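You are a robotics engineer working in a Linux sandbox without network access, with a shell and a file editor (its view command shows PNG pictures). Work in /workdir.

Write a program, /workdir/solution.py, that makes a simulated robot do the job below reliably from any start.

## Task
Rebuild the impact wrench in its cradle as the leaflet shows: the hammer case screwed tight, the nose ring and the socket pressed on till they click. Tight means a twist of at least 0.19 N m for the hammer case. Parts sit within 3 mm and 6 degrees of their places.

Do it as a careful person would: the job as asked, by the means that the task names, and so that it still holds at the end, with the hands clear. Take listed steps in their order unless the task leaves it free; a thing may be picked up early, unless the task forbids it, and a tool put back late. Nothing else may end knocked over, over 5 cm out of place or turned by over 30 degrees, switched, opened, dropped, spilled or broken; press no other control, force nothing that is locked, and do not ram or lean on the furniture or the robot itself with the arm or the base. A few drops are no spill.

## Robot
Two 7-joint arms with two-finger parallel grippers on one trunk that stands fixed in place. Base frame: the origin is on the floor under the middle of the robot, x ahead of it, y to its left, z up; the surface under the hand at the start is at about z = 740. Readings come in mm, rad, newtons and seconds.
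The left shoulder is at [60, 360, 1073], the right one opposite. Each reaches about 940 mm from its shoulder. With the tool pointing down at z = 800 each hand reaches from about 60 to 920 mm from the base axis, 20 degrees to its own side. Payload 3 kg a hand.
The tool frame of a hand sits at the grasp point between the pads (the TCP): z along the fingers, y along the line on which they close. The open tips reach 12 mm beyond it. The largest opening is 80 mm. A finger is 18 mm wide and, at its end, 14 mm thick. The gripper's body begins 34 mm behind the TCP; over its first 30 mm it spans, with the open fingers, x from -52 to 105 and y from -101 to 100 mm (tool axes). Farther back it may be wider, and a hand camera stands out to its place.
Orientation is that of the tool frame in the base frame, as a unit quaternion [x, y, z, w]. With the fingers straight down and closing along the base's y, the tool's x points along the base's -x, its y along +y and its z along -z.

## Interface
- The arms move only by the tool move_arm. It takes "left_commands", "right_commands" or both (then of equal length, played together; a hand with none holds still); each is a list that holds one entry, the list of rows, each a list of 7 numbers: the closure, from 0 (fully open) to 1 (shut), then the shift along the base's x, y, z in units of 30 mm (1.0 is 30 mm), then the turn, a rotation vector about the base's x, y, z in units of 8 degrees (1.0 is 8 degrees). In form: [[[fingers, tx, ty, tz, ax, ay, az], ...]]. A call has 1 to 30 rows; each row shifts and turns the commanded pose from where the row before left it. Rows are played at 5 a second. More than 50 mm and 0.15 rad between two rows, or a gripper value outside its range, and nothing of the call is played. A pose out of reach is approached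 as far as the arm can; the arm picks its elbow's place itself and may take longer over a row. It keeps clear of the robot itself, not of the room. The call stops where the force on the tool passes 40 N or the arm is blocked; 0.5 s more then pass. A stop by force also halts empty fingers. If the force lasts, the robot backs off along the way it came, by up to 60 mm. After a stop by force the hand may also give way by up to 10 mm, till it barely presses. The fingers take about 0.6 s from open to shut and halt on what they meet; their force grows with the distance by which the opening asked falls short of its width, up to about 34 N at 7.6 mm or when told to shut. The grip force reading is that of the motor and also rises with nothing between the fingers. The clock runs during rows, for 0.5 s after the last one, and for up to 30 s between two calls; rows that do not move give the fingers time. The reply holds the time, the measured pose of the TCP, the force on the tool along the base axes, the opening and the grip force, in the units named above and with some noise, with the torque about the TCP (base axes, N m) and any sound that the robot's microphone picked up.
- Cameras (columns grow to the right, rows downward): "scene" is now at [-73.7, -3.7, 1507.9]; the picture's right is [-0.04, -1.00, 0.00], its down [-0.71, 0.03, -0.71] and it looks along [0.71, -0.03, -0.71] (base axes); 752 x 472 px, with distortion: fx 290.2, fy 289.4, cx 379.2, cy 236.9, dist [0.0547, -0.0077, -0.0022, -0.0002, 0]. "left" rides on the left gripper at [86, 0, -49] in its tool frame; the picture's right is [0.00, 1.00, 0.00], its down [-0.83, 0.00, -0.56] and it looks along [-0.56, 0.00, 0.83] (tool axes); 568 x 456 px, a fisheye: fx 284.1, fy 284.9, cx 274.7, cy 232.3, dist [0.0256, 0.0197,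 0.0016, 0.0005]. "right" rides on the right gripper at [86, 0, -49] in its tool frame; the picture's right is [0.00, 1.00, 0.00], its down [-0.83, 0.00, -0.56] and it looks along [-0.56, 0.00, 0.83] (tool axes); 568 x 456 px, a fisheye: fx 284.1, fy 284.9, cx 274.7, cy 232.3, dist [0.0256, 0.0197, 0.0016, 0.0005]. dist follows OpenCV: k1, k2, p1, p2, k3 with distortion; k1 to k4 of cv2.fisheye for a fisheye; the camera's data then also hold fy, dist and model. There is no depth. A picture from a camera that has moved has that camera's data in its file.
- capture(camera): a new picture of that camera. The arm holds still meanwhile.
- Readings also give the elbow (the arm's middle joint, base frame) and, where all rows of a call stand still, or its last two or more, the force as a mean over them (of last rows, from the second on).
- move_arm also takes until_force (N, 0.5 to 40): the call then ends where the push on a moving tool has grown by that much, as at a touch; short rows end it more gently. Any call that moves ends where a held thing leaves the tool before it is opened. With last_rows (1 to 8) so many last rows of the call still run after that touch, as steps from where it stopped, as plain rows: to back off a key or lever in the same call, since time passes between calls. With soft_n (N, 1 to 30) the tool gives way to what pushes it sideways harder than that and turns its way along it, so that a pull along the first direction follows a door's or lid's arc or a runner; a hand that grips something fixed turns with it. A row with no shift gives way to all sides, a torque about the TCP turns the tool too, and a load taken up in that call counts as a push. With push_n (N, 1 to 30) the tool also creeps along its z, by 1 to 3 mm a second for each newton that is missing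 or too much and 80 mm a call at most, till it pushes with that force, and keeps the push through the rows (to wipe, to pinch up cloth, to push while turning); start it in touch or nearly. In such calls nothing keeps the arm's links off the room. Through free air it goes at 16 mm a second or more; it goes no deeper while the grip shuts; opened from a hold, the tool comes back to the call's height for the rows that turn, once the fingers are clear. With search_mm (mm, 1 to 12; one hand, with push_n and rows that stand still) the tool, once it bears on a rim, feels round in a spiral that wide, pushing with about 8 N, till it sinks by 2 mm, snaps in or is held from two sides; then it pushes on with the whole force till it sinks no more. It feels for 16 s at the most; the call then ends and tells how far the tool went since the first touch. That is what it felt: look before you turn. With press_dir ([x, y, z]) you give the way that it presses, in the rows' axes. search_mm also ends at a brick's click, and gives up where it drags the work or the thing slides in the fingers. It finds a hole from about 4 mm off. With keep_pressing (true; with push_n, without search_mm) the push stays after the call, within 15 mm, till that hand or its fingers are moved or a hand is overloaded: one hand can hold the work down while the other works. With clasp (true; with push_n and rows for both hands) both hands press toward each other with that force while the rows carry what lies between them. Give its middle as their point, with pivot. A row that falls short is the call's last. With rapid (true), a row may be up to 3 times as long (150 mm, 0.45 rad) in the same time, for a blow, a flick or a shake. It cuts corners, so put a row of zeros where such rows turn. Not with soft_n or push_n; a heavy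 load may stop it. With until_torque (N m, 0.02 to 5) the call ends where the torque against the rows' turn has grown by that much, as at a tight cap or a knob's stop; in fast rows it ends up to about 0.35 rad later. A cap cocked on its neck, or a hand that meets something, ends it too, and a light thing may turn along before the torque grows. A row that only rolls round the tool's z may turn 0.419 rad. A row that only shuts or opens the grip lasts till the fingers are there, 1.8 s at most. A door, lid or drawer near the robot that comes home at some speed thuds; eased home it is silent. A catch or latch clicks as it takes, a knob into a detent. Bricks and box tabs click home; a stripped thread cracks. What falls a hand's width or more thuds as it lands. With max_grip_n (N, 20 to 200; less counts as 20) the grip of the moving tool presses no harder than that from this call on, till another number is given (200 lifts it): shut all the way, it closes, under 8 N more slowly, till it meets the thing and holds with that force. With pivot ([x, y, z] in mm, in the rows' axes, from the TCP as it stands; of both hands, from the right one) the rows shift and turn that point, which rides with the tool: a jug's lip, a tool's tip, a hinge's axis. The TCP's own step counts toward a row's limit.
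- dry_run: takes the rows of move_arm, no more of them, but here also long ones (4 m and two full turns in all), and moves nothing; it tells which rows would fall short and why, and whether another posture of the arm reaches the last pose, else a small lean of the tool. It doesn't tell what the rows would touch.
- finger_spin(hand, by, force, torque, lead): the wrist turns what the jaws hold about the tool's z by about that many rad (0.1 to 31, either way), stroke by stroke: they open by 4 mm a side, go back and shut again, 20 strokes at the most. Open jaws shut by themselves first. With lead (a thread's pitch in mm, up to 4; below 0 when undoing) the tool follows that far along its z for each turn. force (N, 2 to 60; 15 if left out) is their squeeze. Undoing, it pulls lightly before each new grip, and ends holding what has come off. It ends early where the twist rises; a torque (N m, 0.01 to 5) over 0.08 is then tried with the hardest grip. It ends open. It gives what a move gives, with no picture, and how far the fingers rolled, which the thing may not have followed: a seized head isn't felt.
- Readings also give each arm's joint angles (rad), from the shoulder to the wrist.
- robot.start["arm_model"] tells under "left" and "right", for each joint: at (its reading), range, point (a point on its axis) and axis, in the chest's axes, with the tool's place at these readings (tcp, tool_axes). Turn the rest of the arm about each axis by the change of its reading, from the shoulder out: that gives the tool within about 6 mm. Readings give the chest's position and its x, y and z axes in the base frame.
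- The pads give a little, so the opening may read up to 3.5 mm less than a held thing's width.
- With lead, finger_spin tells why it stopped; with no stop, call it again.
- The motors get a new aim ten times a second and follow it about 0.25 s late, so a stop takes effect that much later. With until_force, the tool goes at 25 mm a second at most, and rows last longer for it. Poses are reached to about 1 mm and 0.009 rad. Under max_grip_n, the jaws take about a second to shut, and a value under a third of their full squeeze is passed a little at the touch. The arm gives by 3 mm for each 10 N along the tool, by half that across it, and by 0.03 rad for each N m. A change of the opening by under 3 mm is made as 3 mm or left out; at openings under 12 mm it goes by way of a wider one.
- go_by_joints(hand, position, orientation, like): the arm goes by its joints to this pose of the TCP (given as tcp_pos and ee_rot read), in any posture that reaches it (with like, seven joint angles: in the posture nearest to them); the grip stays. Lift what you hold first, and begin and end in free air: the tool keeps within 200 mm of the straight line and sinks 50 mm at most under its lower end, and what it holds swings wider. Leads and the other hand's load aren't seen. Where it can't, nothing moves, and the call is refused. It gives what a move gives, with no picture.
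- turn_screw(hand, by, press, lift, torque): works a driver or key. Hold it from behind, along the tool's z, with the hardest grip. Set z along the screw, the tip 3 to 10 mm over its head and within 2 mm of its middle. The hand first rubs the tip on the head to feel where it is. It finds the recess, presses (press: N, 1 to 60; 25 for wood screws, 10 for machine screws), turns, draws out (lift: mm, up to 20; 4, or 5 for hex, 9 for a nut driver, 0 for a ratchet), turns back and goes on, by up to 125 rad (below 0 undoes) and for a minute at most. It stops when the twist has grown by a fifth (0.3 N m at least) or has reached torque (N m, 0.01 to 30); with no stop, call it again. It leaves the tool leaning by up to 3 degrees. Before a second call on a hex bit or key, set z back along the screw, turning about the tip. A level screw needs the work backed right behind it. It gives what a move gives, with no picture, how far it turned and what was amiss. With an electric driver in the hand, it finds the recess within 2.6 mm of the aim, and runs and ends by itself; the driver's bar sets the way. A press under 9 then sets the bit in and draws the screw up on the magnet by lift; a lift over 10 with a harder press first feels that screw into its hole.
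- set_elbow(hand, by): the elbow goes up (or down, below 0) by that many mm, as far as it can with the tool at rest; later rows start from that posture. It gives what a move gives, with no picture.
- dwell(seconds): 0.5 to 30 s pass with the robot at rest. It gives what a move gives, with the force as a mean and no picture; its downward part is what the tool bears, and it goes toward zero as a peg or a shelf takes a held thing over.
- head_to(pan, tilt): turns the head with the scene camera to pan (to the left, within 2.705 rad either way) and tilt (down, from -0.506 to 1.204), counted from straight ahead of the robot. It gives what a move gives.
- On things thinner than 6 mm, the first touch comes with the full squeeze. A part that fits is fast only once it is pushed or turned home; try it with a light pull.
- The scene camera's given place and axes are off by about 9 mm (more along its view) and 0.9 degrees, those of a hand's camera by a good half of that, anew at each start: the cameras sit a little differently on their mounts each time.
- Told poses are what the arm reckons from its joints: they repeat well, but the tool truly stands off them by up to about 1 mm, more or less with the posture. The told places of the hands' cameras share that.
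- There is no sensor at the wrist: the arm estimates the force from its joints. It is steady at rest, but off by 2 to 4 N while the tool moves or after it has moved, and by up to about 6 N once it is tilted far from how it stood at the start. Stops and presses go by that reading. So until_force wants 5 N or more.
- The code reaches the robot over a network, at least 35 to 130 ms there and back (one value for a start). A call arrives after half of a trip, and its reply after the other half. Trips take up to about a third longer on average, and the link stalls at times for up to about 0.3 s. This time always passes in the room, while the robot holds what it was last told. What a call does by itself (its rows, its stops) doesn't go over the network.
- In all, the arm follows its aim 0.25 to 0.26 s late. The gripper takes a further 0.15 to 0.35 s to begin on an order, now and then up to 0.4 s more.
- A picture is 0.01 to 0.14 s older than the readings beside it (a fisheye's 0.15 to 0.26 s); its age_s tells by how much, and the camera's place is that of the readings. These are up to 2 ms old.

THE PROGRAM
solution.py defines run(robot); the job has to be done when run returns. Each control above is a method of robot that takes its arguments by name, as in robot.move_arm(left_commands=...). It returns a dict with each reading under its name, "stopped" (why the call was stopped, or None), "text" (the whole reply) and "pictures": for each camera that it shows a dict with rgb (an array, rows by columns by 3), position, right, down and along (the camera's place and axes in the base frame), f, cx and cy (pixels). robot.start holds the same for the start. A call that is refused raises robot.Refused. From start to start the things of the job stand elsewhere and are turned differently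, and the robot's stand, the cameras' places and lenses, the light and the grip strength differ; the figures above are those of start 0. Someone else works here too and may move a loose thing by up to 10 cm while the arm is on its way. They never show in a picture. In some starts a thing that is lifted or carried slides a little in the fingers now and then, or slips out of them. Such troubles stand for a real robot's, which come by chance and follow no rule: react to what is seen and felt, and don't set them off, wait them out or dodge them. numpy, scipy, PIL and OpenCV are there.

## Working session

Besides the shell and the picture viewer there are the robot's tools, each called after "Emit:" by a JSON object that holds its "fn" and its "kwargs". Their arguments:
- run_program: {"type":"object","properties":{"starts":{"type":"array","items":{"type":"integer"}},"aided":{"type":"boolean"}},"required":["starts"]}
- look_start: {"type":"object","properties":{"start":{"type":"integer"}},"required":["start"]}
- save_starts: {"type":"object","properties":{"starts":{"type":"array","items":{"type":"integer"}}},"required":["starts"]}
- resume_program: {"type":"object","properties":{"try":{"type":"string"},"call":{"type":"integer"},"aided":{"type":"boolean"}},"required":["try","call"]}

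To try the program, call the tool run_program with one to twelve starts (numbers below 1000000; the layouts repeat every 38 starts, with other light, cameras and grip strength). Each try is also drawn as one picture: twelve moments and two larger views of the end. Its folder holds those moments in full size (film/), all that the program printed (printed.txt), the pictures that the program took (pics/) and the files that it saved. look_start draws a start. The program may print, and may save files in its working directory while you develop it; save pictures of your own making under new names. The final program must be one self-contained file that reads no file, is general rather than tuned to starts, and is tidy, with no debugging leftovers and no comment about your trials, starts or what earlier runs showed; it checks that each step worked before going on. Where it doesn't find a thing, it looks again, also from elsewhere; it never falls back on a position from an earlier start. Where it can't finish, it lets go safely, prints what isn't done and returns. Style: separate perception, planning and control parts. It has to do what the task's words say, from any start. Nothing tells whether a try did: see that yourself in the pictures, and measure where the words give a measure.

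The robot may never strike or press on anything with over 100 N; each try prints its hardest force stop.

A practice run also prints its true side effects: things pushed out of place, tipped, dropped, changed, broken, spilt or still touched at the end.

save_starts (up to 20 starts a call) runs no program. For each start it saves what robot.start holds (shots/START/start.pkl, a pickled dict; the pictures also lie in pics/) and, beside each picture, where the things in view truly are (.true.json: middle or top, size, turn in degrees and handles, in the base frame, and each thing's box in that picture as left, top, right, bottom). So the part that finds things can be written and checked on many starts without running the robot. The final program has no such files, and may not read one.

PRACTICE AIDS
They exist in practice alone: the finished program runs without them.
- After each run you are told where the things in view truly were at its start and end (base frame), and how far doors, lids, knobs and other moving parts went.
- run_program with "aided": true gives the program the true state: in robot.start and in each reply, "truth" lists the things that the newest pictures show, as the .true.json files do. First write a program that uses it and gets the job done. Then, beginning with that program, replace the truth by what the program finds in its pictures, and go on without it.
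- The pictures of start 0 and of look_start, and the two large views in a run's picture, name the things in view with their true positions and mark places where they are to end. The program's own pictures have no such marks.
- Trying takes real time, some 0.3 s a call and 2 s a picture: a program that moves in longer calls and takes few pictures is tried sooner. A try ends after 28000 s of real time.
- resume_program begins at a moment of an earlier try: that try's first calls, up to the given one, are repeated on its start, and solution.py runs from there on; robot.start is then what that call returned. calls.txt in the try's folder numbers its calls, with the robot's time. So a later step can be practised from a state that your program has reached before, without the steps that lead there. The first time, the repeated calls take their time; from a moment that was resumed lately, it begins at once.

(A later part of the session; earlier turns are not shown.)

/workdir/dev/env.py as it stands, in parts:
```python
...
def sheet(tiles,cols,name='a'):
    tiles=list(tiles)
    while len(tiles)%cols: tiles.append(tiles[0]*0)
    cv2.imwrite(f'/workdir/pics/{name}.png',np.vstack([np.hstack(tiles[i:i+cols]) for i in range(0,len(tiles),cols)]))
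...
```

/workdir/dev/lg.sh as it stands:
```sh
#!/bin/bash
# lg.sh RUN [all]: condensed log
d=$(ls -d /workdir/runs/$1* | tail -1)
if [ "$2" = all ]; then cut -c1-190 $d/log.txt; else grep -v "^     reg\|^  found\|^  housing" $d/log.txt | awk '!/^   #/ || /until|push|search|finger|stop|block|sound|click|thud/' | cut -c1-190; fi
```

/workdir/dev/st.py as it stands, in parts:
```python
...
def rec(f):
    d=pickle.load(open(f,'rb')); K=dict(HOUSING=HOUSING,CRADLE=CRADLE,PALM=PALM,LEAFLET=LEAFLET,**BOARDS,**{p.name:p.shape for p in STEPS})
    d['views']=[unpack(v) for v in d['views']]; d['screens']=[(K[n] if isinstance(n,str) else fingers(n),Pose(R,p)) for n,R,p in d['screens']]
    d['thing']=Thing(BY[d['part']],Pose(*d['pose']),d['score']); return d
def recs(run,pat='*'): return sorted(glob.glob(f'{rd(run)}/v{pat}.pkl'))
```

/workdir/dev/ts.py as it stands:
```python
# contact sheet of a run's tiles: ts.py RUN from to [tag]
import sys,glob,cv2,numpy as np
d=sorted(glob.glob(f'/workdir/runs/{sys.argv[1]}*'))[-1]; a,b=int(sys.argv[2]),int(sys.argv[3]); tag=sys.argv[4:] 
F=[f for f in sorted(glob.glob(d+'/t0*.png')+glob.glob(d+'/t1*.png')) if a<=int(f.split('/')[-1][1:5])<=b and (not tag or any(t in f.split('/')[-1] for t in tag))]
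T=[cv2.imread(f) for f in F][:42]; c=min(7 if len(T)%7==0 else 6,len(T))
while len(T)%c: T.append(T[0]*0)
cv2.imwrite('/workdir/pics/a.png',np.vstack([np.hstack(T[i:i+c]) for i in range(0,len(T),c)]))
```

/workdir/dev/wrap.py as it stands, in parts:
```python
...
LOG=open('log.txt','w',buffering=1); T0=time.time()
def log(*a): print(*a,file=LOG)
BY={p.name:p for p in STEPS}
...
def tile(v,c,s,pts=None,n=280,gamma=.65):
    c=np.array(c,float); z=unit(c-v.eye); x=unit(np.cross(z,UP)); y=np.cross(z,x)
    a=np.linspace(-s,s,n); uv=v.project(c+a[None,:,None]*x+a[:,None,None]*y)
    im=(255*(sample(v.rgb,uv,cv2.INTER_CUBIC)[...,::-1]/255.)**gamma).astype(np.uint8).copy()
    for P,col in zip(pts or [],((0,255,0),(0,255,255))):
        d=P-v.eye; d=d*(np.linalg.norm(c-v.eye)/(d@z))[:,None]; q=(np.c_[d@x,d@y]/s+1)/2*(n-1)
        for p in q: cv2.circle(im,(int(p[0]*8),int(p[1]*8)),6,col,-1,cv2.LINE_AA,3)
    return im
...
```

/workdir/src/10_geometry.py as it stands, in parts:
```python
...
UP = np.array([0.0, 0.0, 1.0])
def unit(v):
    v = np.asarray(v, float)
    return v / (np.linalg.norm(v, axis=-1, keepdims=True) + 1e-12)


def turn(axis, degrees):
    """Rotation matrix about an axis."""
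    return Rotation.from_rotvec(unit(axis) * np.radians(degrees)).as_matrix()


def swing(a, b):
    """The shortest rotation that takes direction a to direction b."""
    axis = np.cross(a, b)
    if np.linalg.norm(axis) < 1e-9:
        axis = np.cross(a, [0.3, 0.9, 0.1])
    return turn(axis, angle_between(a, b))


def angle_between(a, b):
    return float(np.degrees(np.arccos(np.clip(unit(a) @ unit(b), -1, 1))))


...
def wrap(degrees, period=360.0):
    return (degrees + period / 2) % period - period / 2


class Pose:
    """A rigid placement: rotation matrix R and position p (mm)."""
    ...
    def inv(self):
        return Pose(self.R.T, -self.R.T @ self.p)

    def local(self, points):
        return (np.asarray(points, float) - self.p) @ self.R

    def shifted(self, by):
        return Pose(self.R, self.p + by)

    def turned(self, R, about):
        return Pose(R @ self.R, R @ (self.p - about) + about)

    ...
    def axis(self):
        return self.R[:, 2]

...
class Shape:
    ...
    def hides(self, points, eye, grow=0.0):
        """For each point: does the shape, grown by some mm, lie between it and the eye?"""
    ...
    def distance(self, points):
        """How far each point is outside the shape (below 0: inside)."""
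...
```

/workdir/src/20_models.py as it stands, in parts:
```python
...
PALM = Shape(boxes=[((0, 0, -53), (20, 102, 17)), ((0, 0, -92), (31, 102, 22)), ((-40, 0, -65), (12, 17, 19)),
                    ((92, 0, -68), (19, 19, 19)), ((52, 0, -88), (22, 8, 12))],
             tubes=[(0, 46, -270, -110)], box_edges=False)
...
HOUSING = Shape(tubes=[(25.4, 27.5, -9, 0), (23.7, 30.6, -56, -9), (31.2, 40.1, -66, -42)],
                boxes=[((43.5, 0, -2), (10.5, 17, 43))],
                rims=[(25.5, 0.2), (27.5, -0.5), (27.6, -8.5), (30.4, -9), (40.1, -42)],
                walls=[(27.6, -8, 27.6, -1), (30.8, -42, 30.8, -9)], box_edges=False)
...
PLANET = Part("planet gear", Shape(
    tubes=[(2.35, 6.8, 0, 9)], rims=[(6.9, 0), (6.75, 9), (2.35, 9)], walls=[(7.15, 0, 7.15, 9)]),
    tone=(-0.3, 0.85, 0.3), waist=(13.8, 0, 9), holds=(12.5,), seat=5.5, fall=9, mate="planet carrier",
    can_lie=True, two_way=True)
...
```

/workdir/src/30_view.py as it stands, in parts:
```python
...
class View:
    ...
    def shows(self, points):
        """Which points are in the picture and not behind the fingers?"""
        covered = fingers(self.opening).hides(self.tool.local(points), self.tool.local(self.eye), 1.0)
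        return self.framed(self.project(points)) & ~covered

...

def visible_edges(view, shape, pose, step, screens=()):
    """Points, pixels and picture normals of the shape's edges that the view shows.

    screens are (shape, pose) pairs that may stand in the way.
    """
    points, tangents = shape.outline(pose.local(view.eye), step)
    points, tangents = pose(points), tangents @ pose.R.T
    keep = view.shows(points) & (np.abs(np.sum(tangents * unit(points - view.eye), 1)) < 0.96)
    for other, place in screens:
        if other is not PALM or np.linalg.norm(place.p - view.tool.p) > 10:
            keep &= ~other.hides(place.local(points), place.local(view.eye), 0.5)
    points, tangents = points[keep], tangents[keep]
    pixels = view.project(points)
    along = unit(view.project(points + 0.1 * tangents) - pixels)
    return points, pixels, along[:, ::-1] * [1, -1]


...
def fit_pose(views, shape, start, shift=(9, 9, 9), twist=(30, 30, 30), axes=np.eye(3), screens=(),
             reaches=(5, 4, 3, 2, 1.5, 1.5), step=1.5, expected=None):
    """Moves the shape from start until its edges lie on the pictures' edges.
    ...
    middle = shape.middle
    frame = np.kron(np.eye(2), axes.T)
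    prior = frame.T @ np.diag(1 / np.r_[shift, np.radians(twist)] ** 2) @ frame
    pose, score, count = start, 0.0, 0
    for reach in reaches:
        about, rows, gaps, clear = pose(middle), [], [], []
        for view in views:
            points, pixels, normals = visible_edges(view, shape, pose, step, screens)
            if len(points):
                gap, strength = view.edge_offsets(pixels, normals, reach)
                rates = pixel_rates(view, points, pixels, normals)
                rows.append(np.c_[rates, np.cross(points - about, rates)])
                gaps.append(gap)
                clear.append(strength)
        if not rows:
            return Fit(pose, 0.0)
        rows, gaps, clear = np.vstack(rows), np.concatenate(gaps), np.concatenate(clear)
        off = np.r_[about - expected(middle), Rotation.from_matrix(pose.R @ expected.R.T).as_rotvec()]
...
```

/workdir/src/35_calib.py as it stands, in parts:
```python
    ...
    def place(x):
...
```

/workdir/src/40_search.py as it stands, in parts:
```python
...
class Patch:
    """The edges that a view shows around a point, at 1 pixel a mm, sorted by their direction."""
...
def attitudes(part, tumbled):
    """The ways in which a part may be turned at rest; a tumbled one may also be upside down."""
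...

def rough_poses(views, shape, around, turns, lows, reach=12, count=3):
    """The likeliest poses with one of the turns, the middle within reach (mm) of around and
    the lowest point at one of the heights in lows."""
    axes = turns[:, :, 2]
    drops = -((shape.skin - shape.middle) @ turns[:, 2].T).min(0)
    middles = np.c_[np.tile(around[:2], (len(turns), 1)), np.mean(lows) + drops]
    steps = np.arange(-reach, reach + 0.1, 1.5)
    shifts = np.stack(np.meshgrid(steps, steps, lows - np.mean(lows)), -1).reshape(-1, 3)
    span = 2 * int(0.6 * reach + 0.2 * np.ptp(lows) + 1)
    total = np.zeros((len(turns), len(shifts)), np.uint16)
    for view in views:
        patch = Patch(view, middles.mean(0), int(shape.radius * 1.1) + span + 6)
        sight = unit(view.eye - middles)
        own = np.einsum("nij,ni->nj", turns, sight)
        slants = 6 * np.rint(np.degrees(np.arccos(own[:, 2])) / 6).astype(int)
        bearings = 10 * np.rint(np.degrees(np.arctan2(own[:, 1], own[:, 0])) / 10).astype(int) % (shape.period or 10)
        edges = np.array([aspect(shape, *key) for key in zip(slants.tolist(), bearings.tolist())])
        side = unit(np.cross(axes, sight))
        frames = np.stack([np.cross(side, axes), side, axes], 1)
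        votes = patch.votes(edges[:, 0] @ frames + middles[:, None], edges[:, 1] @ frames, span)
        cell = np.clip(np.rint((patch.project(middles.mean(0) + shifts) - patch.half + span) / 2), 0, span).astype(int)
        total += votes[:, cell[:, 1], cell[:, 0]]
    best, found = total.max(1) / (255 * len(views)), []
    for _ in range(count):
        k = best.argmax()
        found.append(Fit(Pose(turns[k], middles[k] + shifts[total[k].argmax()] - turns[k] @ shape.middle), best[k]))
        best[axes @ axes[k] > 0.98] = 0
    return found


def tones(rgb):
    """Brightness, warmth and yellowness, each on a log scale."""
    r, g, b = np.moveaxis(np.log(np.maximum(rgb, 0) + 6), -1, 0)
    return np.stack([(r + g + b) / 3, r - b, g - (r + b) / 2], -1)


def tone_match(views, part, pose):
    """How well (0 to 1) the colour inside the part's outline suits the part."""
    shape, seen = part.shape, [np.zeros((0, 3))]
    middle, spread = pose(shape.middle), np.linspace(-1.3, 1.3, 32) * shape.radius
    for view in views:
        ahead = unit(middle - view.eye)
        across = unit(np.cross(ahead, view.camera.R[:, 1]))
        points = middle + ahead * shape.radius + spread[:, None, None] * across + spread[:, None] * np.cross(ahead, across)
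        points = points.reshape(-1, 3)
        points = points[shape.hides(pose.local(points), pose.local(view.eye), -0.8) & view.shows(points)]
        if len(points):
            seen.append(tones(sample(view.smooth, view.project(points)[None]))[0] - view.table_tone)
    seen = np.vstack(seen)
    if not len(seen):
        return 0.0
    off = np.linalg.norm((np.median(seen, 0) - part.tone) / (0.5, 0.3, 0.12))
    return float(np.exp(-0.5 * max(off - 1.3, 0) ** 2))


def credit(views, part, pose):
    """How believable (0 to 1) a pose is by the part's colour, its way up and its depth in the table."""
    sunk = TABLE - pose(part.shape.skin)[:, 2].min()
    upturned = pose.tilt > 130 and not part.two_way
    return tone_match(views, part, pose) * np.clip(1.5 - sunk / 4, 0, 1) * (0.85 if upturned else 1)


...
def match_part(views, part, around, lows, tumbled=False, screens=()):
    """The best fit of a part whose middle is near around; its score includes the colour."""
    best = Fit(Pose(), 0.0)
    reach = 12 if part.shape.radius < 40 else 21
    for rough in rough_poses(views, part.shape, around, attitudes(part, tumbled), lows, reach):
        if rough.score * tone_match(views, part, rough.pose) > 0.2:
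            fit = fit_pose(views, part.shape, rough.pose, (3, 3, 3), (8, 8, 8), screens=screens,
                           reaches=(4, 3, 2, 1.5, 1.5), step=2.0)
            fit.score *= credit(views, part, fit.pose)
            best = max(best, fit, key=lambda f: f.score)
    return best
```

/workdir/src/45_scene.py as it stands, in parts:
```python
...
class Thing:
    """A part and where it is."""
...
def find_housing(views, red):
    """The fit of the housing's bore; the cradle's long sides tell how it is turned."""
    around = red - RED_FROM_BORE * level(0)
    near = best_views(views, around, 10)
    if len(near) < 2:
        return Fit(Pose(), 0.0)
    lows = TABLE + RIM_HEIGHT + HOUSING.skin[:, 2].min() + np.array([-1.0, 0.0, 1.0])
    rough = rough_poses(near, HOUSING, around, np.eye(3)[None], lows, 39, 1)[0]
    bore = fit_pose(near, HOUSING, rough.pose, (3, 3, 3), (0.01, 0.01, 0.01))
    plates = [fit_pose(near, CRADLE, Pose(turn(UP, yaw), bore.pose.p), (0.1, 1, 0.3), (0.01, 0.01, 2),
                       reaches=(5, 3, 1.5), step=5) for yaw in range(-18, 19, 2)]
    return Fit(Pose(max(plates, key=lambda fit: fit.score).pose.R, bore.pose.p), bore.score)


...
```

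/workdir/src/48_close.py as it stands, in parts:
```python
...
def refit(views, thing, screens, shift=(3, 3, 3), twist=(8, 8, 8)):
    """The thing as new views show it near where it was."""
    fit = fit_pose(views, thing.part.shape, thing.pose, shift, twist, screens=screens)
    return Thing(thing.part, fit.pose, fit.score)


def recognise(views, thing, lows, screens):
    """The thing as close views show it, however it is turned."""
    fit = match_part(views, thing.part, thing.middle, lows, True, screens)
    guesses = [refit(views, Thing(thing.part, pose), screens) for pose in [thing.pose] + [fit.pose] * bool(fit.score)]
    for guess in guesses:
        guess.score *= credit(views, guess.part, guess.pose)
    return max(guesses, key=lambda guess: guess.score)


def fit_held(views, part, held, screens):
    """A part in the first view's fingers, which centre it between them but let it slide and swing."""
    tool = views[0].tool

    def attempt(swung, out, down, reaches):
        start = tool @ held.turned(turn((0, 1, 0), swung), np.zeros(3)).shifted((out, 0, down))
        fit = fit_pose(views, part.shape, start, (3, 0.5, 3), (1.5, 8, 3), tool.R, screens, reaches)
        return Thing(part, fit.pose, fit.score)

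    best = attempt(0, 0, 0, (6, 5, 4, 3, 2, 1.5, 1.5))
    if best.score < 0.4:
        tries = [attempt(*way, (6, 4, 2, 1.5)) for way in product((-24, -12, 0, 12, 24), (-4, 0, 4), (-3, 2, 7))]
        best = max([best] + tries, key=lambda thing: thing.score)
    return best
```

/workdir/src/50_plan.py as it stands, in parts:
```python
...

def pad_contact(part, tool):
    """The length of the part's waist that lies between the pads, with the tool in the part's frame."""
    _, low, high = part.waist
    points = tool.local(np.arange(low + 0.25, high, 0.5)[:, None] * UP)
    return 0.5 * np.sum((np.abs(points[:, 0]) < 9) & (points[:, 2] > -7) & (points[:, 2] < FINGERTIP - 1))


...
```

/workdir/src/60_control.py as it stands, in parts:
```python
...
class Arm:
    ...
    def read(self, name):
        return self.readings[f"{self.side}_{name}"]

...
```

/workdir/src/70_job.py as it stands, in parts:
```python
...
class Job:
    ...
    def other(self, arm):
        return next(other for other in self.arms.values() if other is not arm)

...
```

```bash
cd /workdir; dev/lg.sh 016 | head -120; python3 dev/ts.py 016 0 300 held check
```

```text
STEP 3 planet carrier call 89 t=0s cpu=0
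  rec planet carrier [576.05 368.07 744.92] t15.2@95 y116.9 s0.55
  plan cost 7.0 grasp [575.93 369.57 756.54] lean 30 yaw -85 home [664.22   1.25 816.59] t0.0@0 y0.0 fall 4.7
  pick planet carrier [575.46 367.95 744.92] t15.2@95 y116.9 s0.52
   #97 move_a l15 {'until_force': 8} [575.3 367.2 755.3] F[-0.6  1.1 -0.4] w50.7  
  held planet carrier [664.41   0.46 840.83] t0.9@106 y1.8 s0.54
     slid [ 0.41 -0.15 -0.23] [ 0.69  0.31 -1.55]
   #104 move_a l13 {'until_force': 6} [661.    2.2 832.2] F[ 1.3 -1.5  3.6] w37.0  
  check_p planet carrier [664.3    1.49 816.88] t0.2@105 y2.3 s0.64
STEP 4 planet gear call 108 t=20s cpu=3
  rec planet gear [762.71 331.49 753.81] t2.4@-13 y0.0 s0.37
  plan cost 2.9 grasp [763.22 331.37 766.33] lean 2 yaw -43 home [676.37   2.04 820.59] t0.0@0 y45.0 fall 0.4
  pick planet gear [762.85 331.8  753.81] t2.4@-13 y0.0 s0.44
   #117 move_a l14 {'until_force': 8} [762.8 331.6 766.6] F[-0.6 -1.1  0.2] w26.7  
  held planet gear [671.37   2.59 850.56] t0.4@32 y45.0 s0.58
     slid [ 3.71  0.08 -4.42] [0.14 0.12 0.01]
   #124 move_a l15 {'until_force': 6} [680.2   1.2 846.7] F[-0.9  0.2  0.2] w12.7 stopped in row 6 (left hand): touch 
  check_p planet gear [676.33   0.91 816.43] t1.4@21 y45.0 s0.34
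STEP 5 planet gear call 128 t=39s cpu=6
  rec planet gear [768.96 253.91 754.19] t1.5@-102 y-0.0 s0.44
  plan cost 3.8 grasp [768.9  253.58 766.69] lean 2 yaw -57 home [658.67  -9.17 820.59] t0.0@0 y-60.0 fall 0.4
  pick planet gear [768.64 253.74 754.19] t1.5@-102 y-0.0 s0.47
   #136 move_a l14 {'until_force': 8} [767.7 253.8 765.5] F[-0.9 -2.   0.6] w27.2  
  held planet gear [657.53  -9.35 844.63] t4.2@69 y-59.5 s0.52
     slid [-0.93  0.06  0.19] [-0.07 -4.37 -0.02]
   #143 move_a l14 {'until_force': 6} [659.   -8.8 836.9] F[ 0.4 -0.5  0.1] w12.6  
  check_p planet gear [658.5   -8.92 821.37] t1.4@106 y-60.0 s0.53
STEP 6 planet gear call 147 t=58s cpu=8
  rec planet gear [776.51 292.17 754.35] t2.9@175 y0.0 s0.43
  plan cost 2.6 grasp [775.89 292.23 766.83] lean 3 yaw -50 home [657.81  11.77 820.59] t0.0@0 y-15.0 fall 0.4
  pick planet gear [776.28 292.21 754.35] t2.9@175 y0.0 s0.50
   #155 move_a l15 {'until_force': 8} [775.  291.6 766.3] F[ 0.  -0.4 -0.3] w26.9  
  held planet gear [656.65  12.7  845.82] t0.4@-118 y-14.7 s0.44
     slid [ 0.52 -0.17 -0.49] [-0.18  0.21 -0.  ]
   #162 move_a l17 {'until_force': 6} [658.1  11.  833.8] F[-0.9  0.5  3.2] w12.7  
  check_p planet gear [657.12  11.23 822.18] t1.5@12 y-14.9 s0.46
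STEP 7 ring gear call 166 t=79s cpu=11
  rec ring gear [560.28 155.29 745.04] t13.1@-176 y160.7 s0.63
  plan cost 2.2 grasp [557.1  155.09 758.67] lean 13 yaw -11 home [664.28   1.54 816.59] t0.0@0 y135.0 fall 0.0
  pick ring gear [560.44 155.1  745.04] t13.2@-176 y160.7 s0.62
   #174 move_a l14 {'until_force': 8} [557.5 152.7 758.7] F[-0.3 -1.2  1.3] w61.7  
  held ring gear [664.55   0.88 846.85] t0.7@-66 y135.5 s0.52
     slid [ 0.41  0.05 -0.6 ] [-0.09  0.26  0.  ]
   #182 move_a l19 {'until_force': 6} [664.7  -0.3 830.6] F[ 1.  -1.2  1.8] w47.7  
  check_p ring gear [664.22   0.67 817.  ] t1.6@75 y135.1 s0.52
STEP 8 cam shaft call 186 t=98s cpu=13
  rec cam shaft [667.89 371.31 746.14] t17.5@93 y155.3 s0.46
  plan cost 1.8 grasp [667.48 380.62 775.71] lean 18 yaw -42 home [664.28   1.54 829.59] t0.0@0 y122.3 fall 0.0
  pick cam shaft [667.73 371.03 746.14] t17.5@93 y155.3 s0.70
   #194 move_a l15 {'until_force': 8} [667.4 379.2 775.2] F[ 0.4 -1.2 -1.2] w24.5  
  held cam shaft [663.1   10.42 843.31] t11.8@-82 y122.4 s0.21
     slid [5.58 0.42 7.44] [-0.91 11.54  0.32]
  MISHAP the cam shaft is not seen in the fingers
```

View /workdir/pics/a.png

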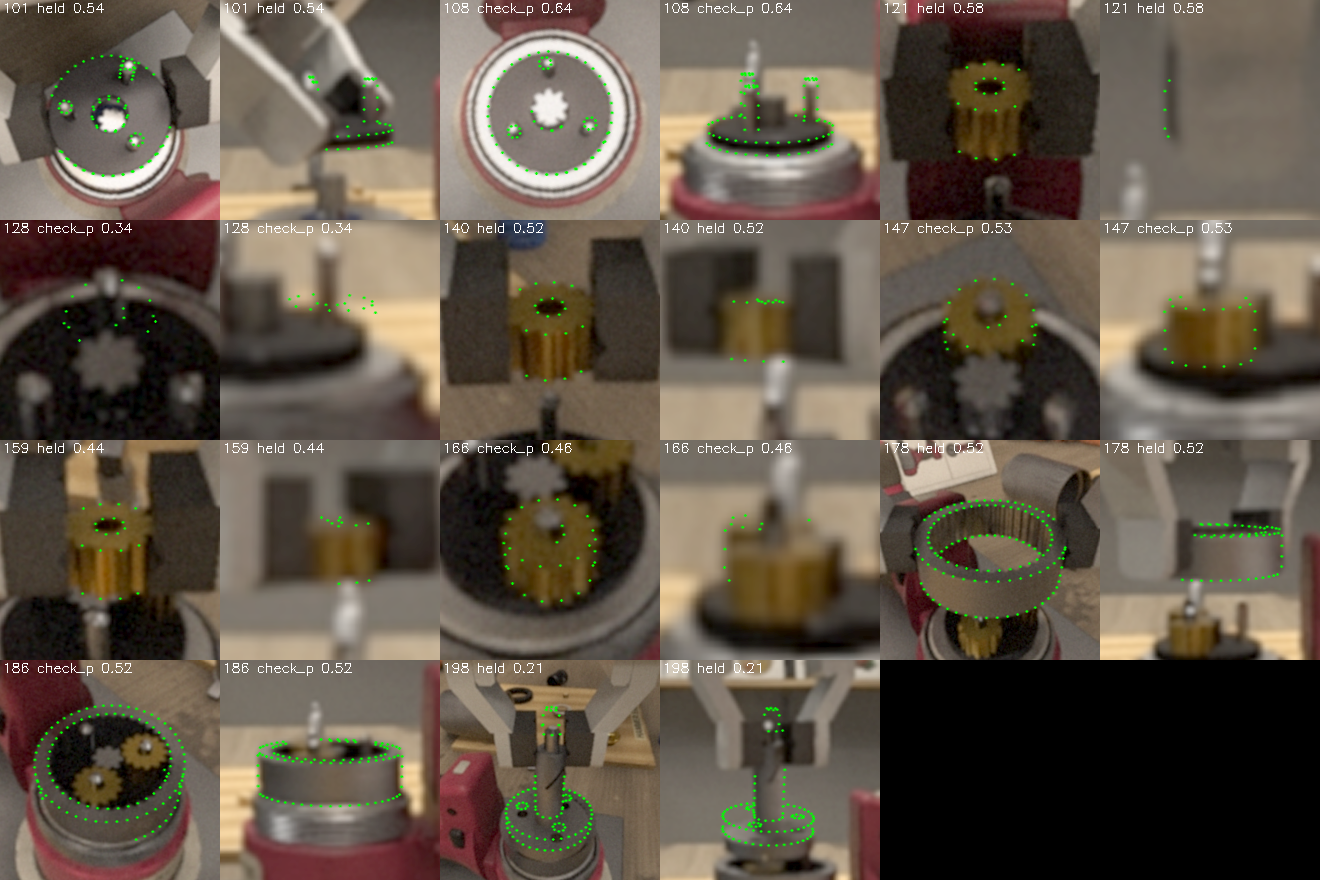

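```bash
cd /workdir; python3 - <<'E'
p='/workdir/src/40_search.py'; s=open(p).read()
a=s.index('def rough_poses('); b=s.index('    total = np.zeros((len(turns)')
s=s[:a]+'''def rough_poses(views, shape, turns, middles, shifts, count=3):
    """The likeliest poses among the turns, each with its middle moved by one of the shifts."""
    axes, span = turns[:, :, 2], 2 * int(0.45 * np.linalg.norm(shifts, axis=1).max() + 1.5)
    half = int(1.1 * shape.radius + np.linalg.norm(middles - middles.mean(0), axis=1).max() / 2) + span + 6
'''+s[b:]
s=s.replace("Patch(view, middles.mean(0), int(shape.radius * 1.1) + span + 6)","Patch(view, middles.mean(0), half)")
s=s.replace('''def tones(rgb):''','''def resting_poses(views, shape, turns, around, lows, reach, count=3):
    """Rough poses with the middle within reach (mm) of around and the lowest point at one of the lows."""
    drops = -((shape.skin - shape.middle) @ turns[:, 2].T).min(0)
    middles = np.c_[np.tile(around[:2], (len(turns), 1)), np.mean(lows) + drops]
    steps = np.arange(-reach, reach + 0.1, 1.5)
    shifts = np.stack(np.meshgrid(steps, steps, lows - np.mean(lows)), -1).reshape(-1, 3)
    return rough_poses(views, shape, turns, middles, shifts, count)


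def tones(rgb):''')
s=s.replace("rough_poses(views, part.shape, around, attitudes(part, tumbled), lows, reach)","resting_poses(views, part.shape, attitudes(part, tumbled), around, lows, reach)")
s=s.replace('def tone_match(views, part, pose):','def tone_match(views, part, pose, screens=()):')
s=s.replace('''        if len(points):
            seen.append(''','''        if screens and len(points):
            along = points[:, None] + unit(view.eye - points)[:, None] * np.arange(2.2 * shape.radius, 0, -1.5)[:, None]
            inside = shape.distance(pose.local(along.reshape(-1, 3))).reshape(len(points), -1) < 0.5
            points = along[np.arange(len(points)), inside.argmax(1)]
            points = points[~screened(view, points, screens)]
        if len(points):
            seen.append(''')
open(p,'w').write(s)
p='/workdir/src/30_view.py'; s=open(p).read()
s=s.replace('''def visible_edges(view, shape, pose, step, screens=()):
    """Points, pixels and picture normals of the shape's edges that the view shows.

    screens are (shape, pose) pairs that may stand in the way.
    """
''','''def screened(view, points, screens):
    """Which points are hidden by one of the screens, solids given as (shape, pose)?"""
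    hidden = np.zeros(len(points), bool)
    for shape, pose in screens:
        if shape is not PALM or np.linalg.norm(pose.p - view.tool.p) > 10:
            hidden |= shape.hides(pose.local(points), pose.local(view.eye), 0.5)
    return hidden


def visible_edges(view, shape, pose, step, screens=()):
    """Points, pixels and picture normals of the shape's edges that the view shows."""
''')
s=s.replace('''    for other, place in screens:
        if other is not PALM or np.linalg.norm(place.p - view.tool.p) > 10:
            keep &= ~other.hides(place.local(points), place.local(view.eye), 0.5)
''','''    keep &= ~screened(view, points, screens)
''')
open(p,'w').write(s)
p='/workdir/src/45_scene.py'; s=open(p).read()
s=s.replace("rough_poses(near, HOUSING, around, np.eye(3)[None], lows, 39, 1)","resting_poses(near, HOUSING, np.eye(3)[None], around, lows, 39, 1)")
open(p,'w').write(s)
p='/workdir/src/48_close.py'; s=open(p).read()
a=s.index('def recognise(')
s=s[:a]+'''def recognise(views, thing, lows, screens):
    """The thing as close views show it, however it is turned; what stands nearly upright stands flat."""
    fit = match_part(views, thing.part, thing.middle, lows, True, screens)
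    guesses = [refit(views, Thing(thing.part, pose), screens) for pose in [thing.pose] + [fit.pose] * bool(fit.score)]
    for guess in guesses:
        guess.score *= credit(views, guess.part, guess.pose)
    best = max(guesses, key=lambda guess: guess.score)
    vertical = UP * np.sign(best.pose.axis[2])
    if angle_between(best.pose.axis, vertical) < 1.5 + 30 / best.part.shape.radius:
        flat = Thing(best.part, best.pose.turned(swing(best.pose.axis, vertical), best.middle))
        return Thing(best.part, refit(views, flat, screens, twist=(0.01, 0.01, 8)).pose, best.score)
    return best


def fit_held(views, part, held, screens):
    """A part in the first view's fingers, which centre it between them but may let it slide and swing."""
    def attempt(start, give):
        fit = fit_pose(views, part.shape, start, give * np.array([0.2, 0.08, 0.15]), (0.3, 0.5 * give, 1.5), tool.R, screens)
        return Thing(part, fit.pose, fit.score * tone_match(views, part, fit.pose, screens))

    tool, middle = views[0].tool, part.shape.middle
    firm = attempt(tool @ held, 1)
    swung = [tool @ held.turned(turn((0, 1, 0), angle), np.zeros(3)).shifted((0, 0, 7)) for angle in range(-48, 49, 6)]
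    slides = np.array([(x, 0, z) for x, z in product(np.arange(-12, 12.1, 1.5), repeat=2)]) @ tool.R.T
    rough = rough_poses(views, part.shape, np.array([pose.R for pose in swung]),
                        np.array([pose(middle) for pose in swung]), slides)
    slid = max((attempt(start, 6) for start in [firm.pose] + [fit.pose for fit in rough]), key=lambda thing: thing.score)
    return slid if slid.score > firm.score + 0.08 else firm
'''
open(p,'w').write(s)
p='/workdir/dev/wrap.py'; s=open(p).read()
s=s.replace("def log(*a): print(*a,file=LOG)","def log(*a,**k): print(*a,file=LOG,**k)")
open(p,'w').write(s)
E
cat > dev/t27.py <<'E'
from st import *
ims=[]
for run in sys.argv[1:]:
  for f in recs(run,'*held'):
    d=rec(f); V=d['views']; part=d['thing'].part; held=Pose(*d['held']); t0=time.time(); r=fit_held(V,part,held,d['screens']); e=V[0].tool@held
    print(f[-14:-9],part.name,f'{r.score:.2f} was {d["score"]:.2f}',(r.middle-e(part.shape.middle))@V[0].tool.R,np.degrees(Rotation.from_matrix(r.pose.R@e.R.T).as_rotvec())@V[0].tool.R,f'{time.time()-t0:.1f}s')
    ims+=[tile(v,r.middle,part.shape.radius*1.15+5,visible_edges(v,part.shape,r.pose,2.,d['screens'])[0],n=220) for v in V]
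sheet(ims,6)
E
python3 dev/t27.py 013 016
```

```text
v0044 stator 0.58 was 0.62 [ 0.43  0.33 -0.8 ] [-0.05  1.21  0.48] 0.2s
v0062 rotor 0.43 was 0.60 [-0.03 -0.04 -0.15] [ 0.09  0.22 -0.36] 0.2s
v0082 bearing plate 0.51 was 0.68 [-0.1  -0.   -0.07] [-0.12 -0.82  1.09] 0.2s
v0101 planet carrier 0.48 was 0.54 [ 0.14 -0.   -0.03] [ 0.05  0.24 -0.33] 0.2s
v0121 planet gear 0.37 was 0.58 [-1.15  0.02 -0.93] [ 0.   -0.02  0.  ] 0.1s
v0140 planet gear 0.44 was 0.52 [-0.01 -0.   -0.03] [-0.   -0.03 -0.  ] 0.1s
v0159 planet gear 0.49 was 0.44 [-13.26  -0.13   7.16] [ -0.03 -11.37  -0.1 ] 0.1s
v0178 ring gear 0.50 was 0.52 [-0.08  0.01 -0.14] [ 0.09 -0.25 -0.  ] 0.2s
v0198 cam shaft 0.38 was 0.21 [ 6.59  0.82 13.94] [-0.26  7.15  1.47] 0.2s
```

```bash
cd /workdir; python3 - <<'E'
p='/workdir/src/48_close.py'; s=open(p).read()
s=s.replace("return Thing(part, fit.pose, fit.score * tone_match(views, part, fit.pose, screens))","gripped = pad_contact(part, fit.pose.inv() @ tool, 11) > 0\n        return Thing(part, fit.pose, fit.score * gripped * tone_match(views, part, fit.pose, screens))")
open(p,'w').write(s)
p='/workdir/src/50_plan.py'; s=open(p).read()
s=s.replace("def pad_contact(part, tool):","def pad_contact(part, tool, half_width=9):").replace("(np.abs(points[:, 0]) < 9)","(np.abs(points[:, 0]) < half_width)")
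open(p,'w').write(s)
E
cat > dev/t28.py <<'E'
from st import *
ims=[]
for pat in('0121_held','0140_held','0159_held'):
    d=rec(recs('016',pat)[0]); v=d['views'][0]; P=v.tool@Pose(*d['held']); ims.append(tile(v,P(PLANET.shape.middle),13,visible_edges(v,PLANET.shape,P,1.,d['screens'])[0],n=330,gamma=.5))
for pat in('0112_rec','0114_pick','0147_check_p','0166_check_p'):
    f=recs('016',pat)
    if not f: continue
    d=rec(f[0]); P=d['thing'].pose
    for v in d['views'][:2 if 'rec' in pat else 1]: ims.append(tile(v,P(PLANET.shape.middle),13,visible_edges(v,PLANET.shape,P,1.,d['screens'])[0],n=330,gamma=.5))
sheet(ims,4)
E
python3 dev/t28.py
```

```text
(no output)
```

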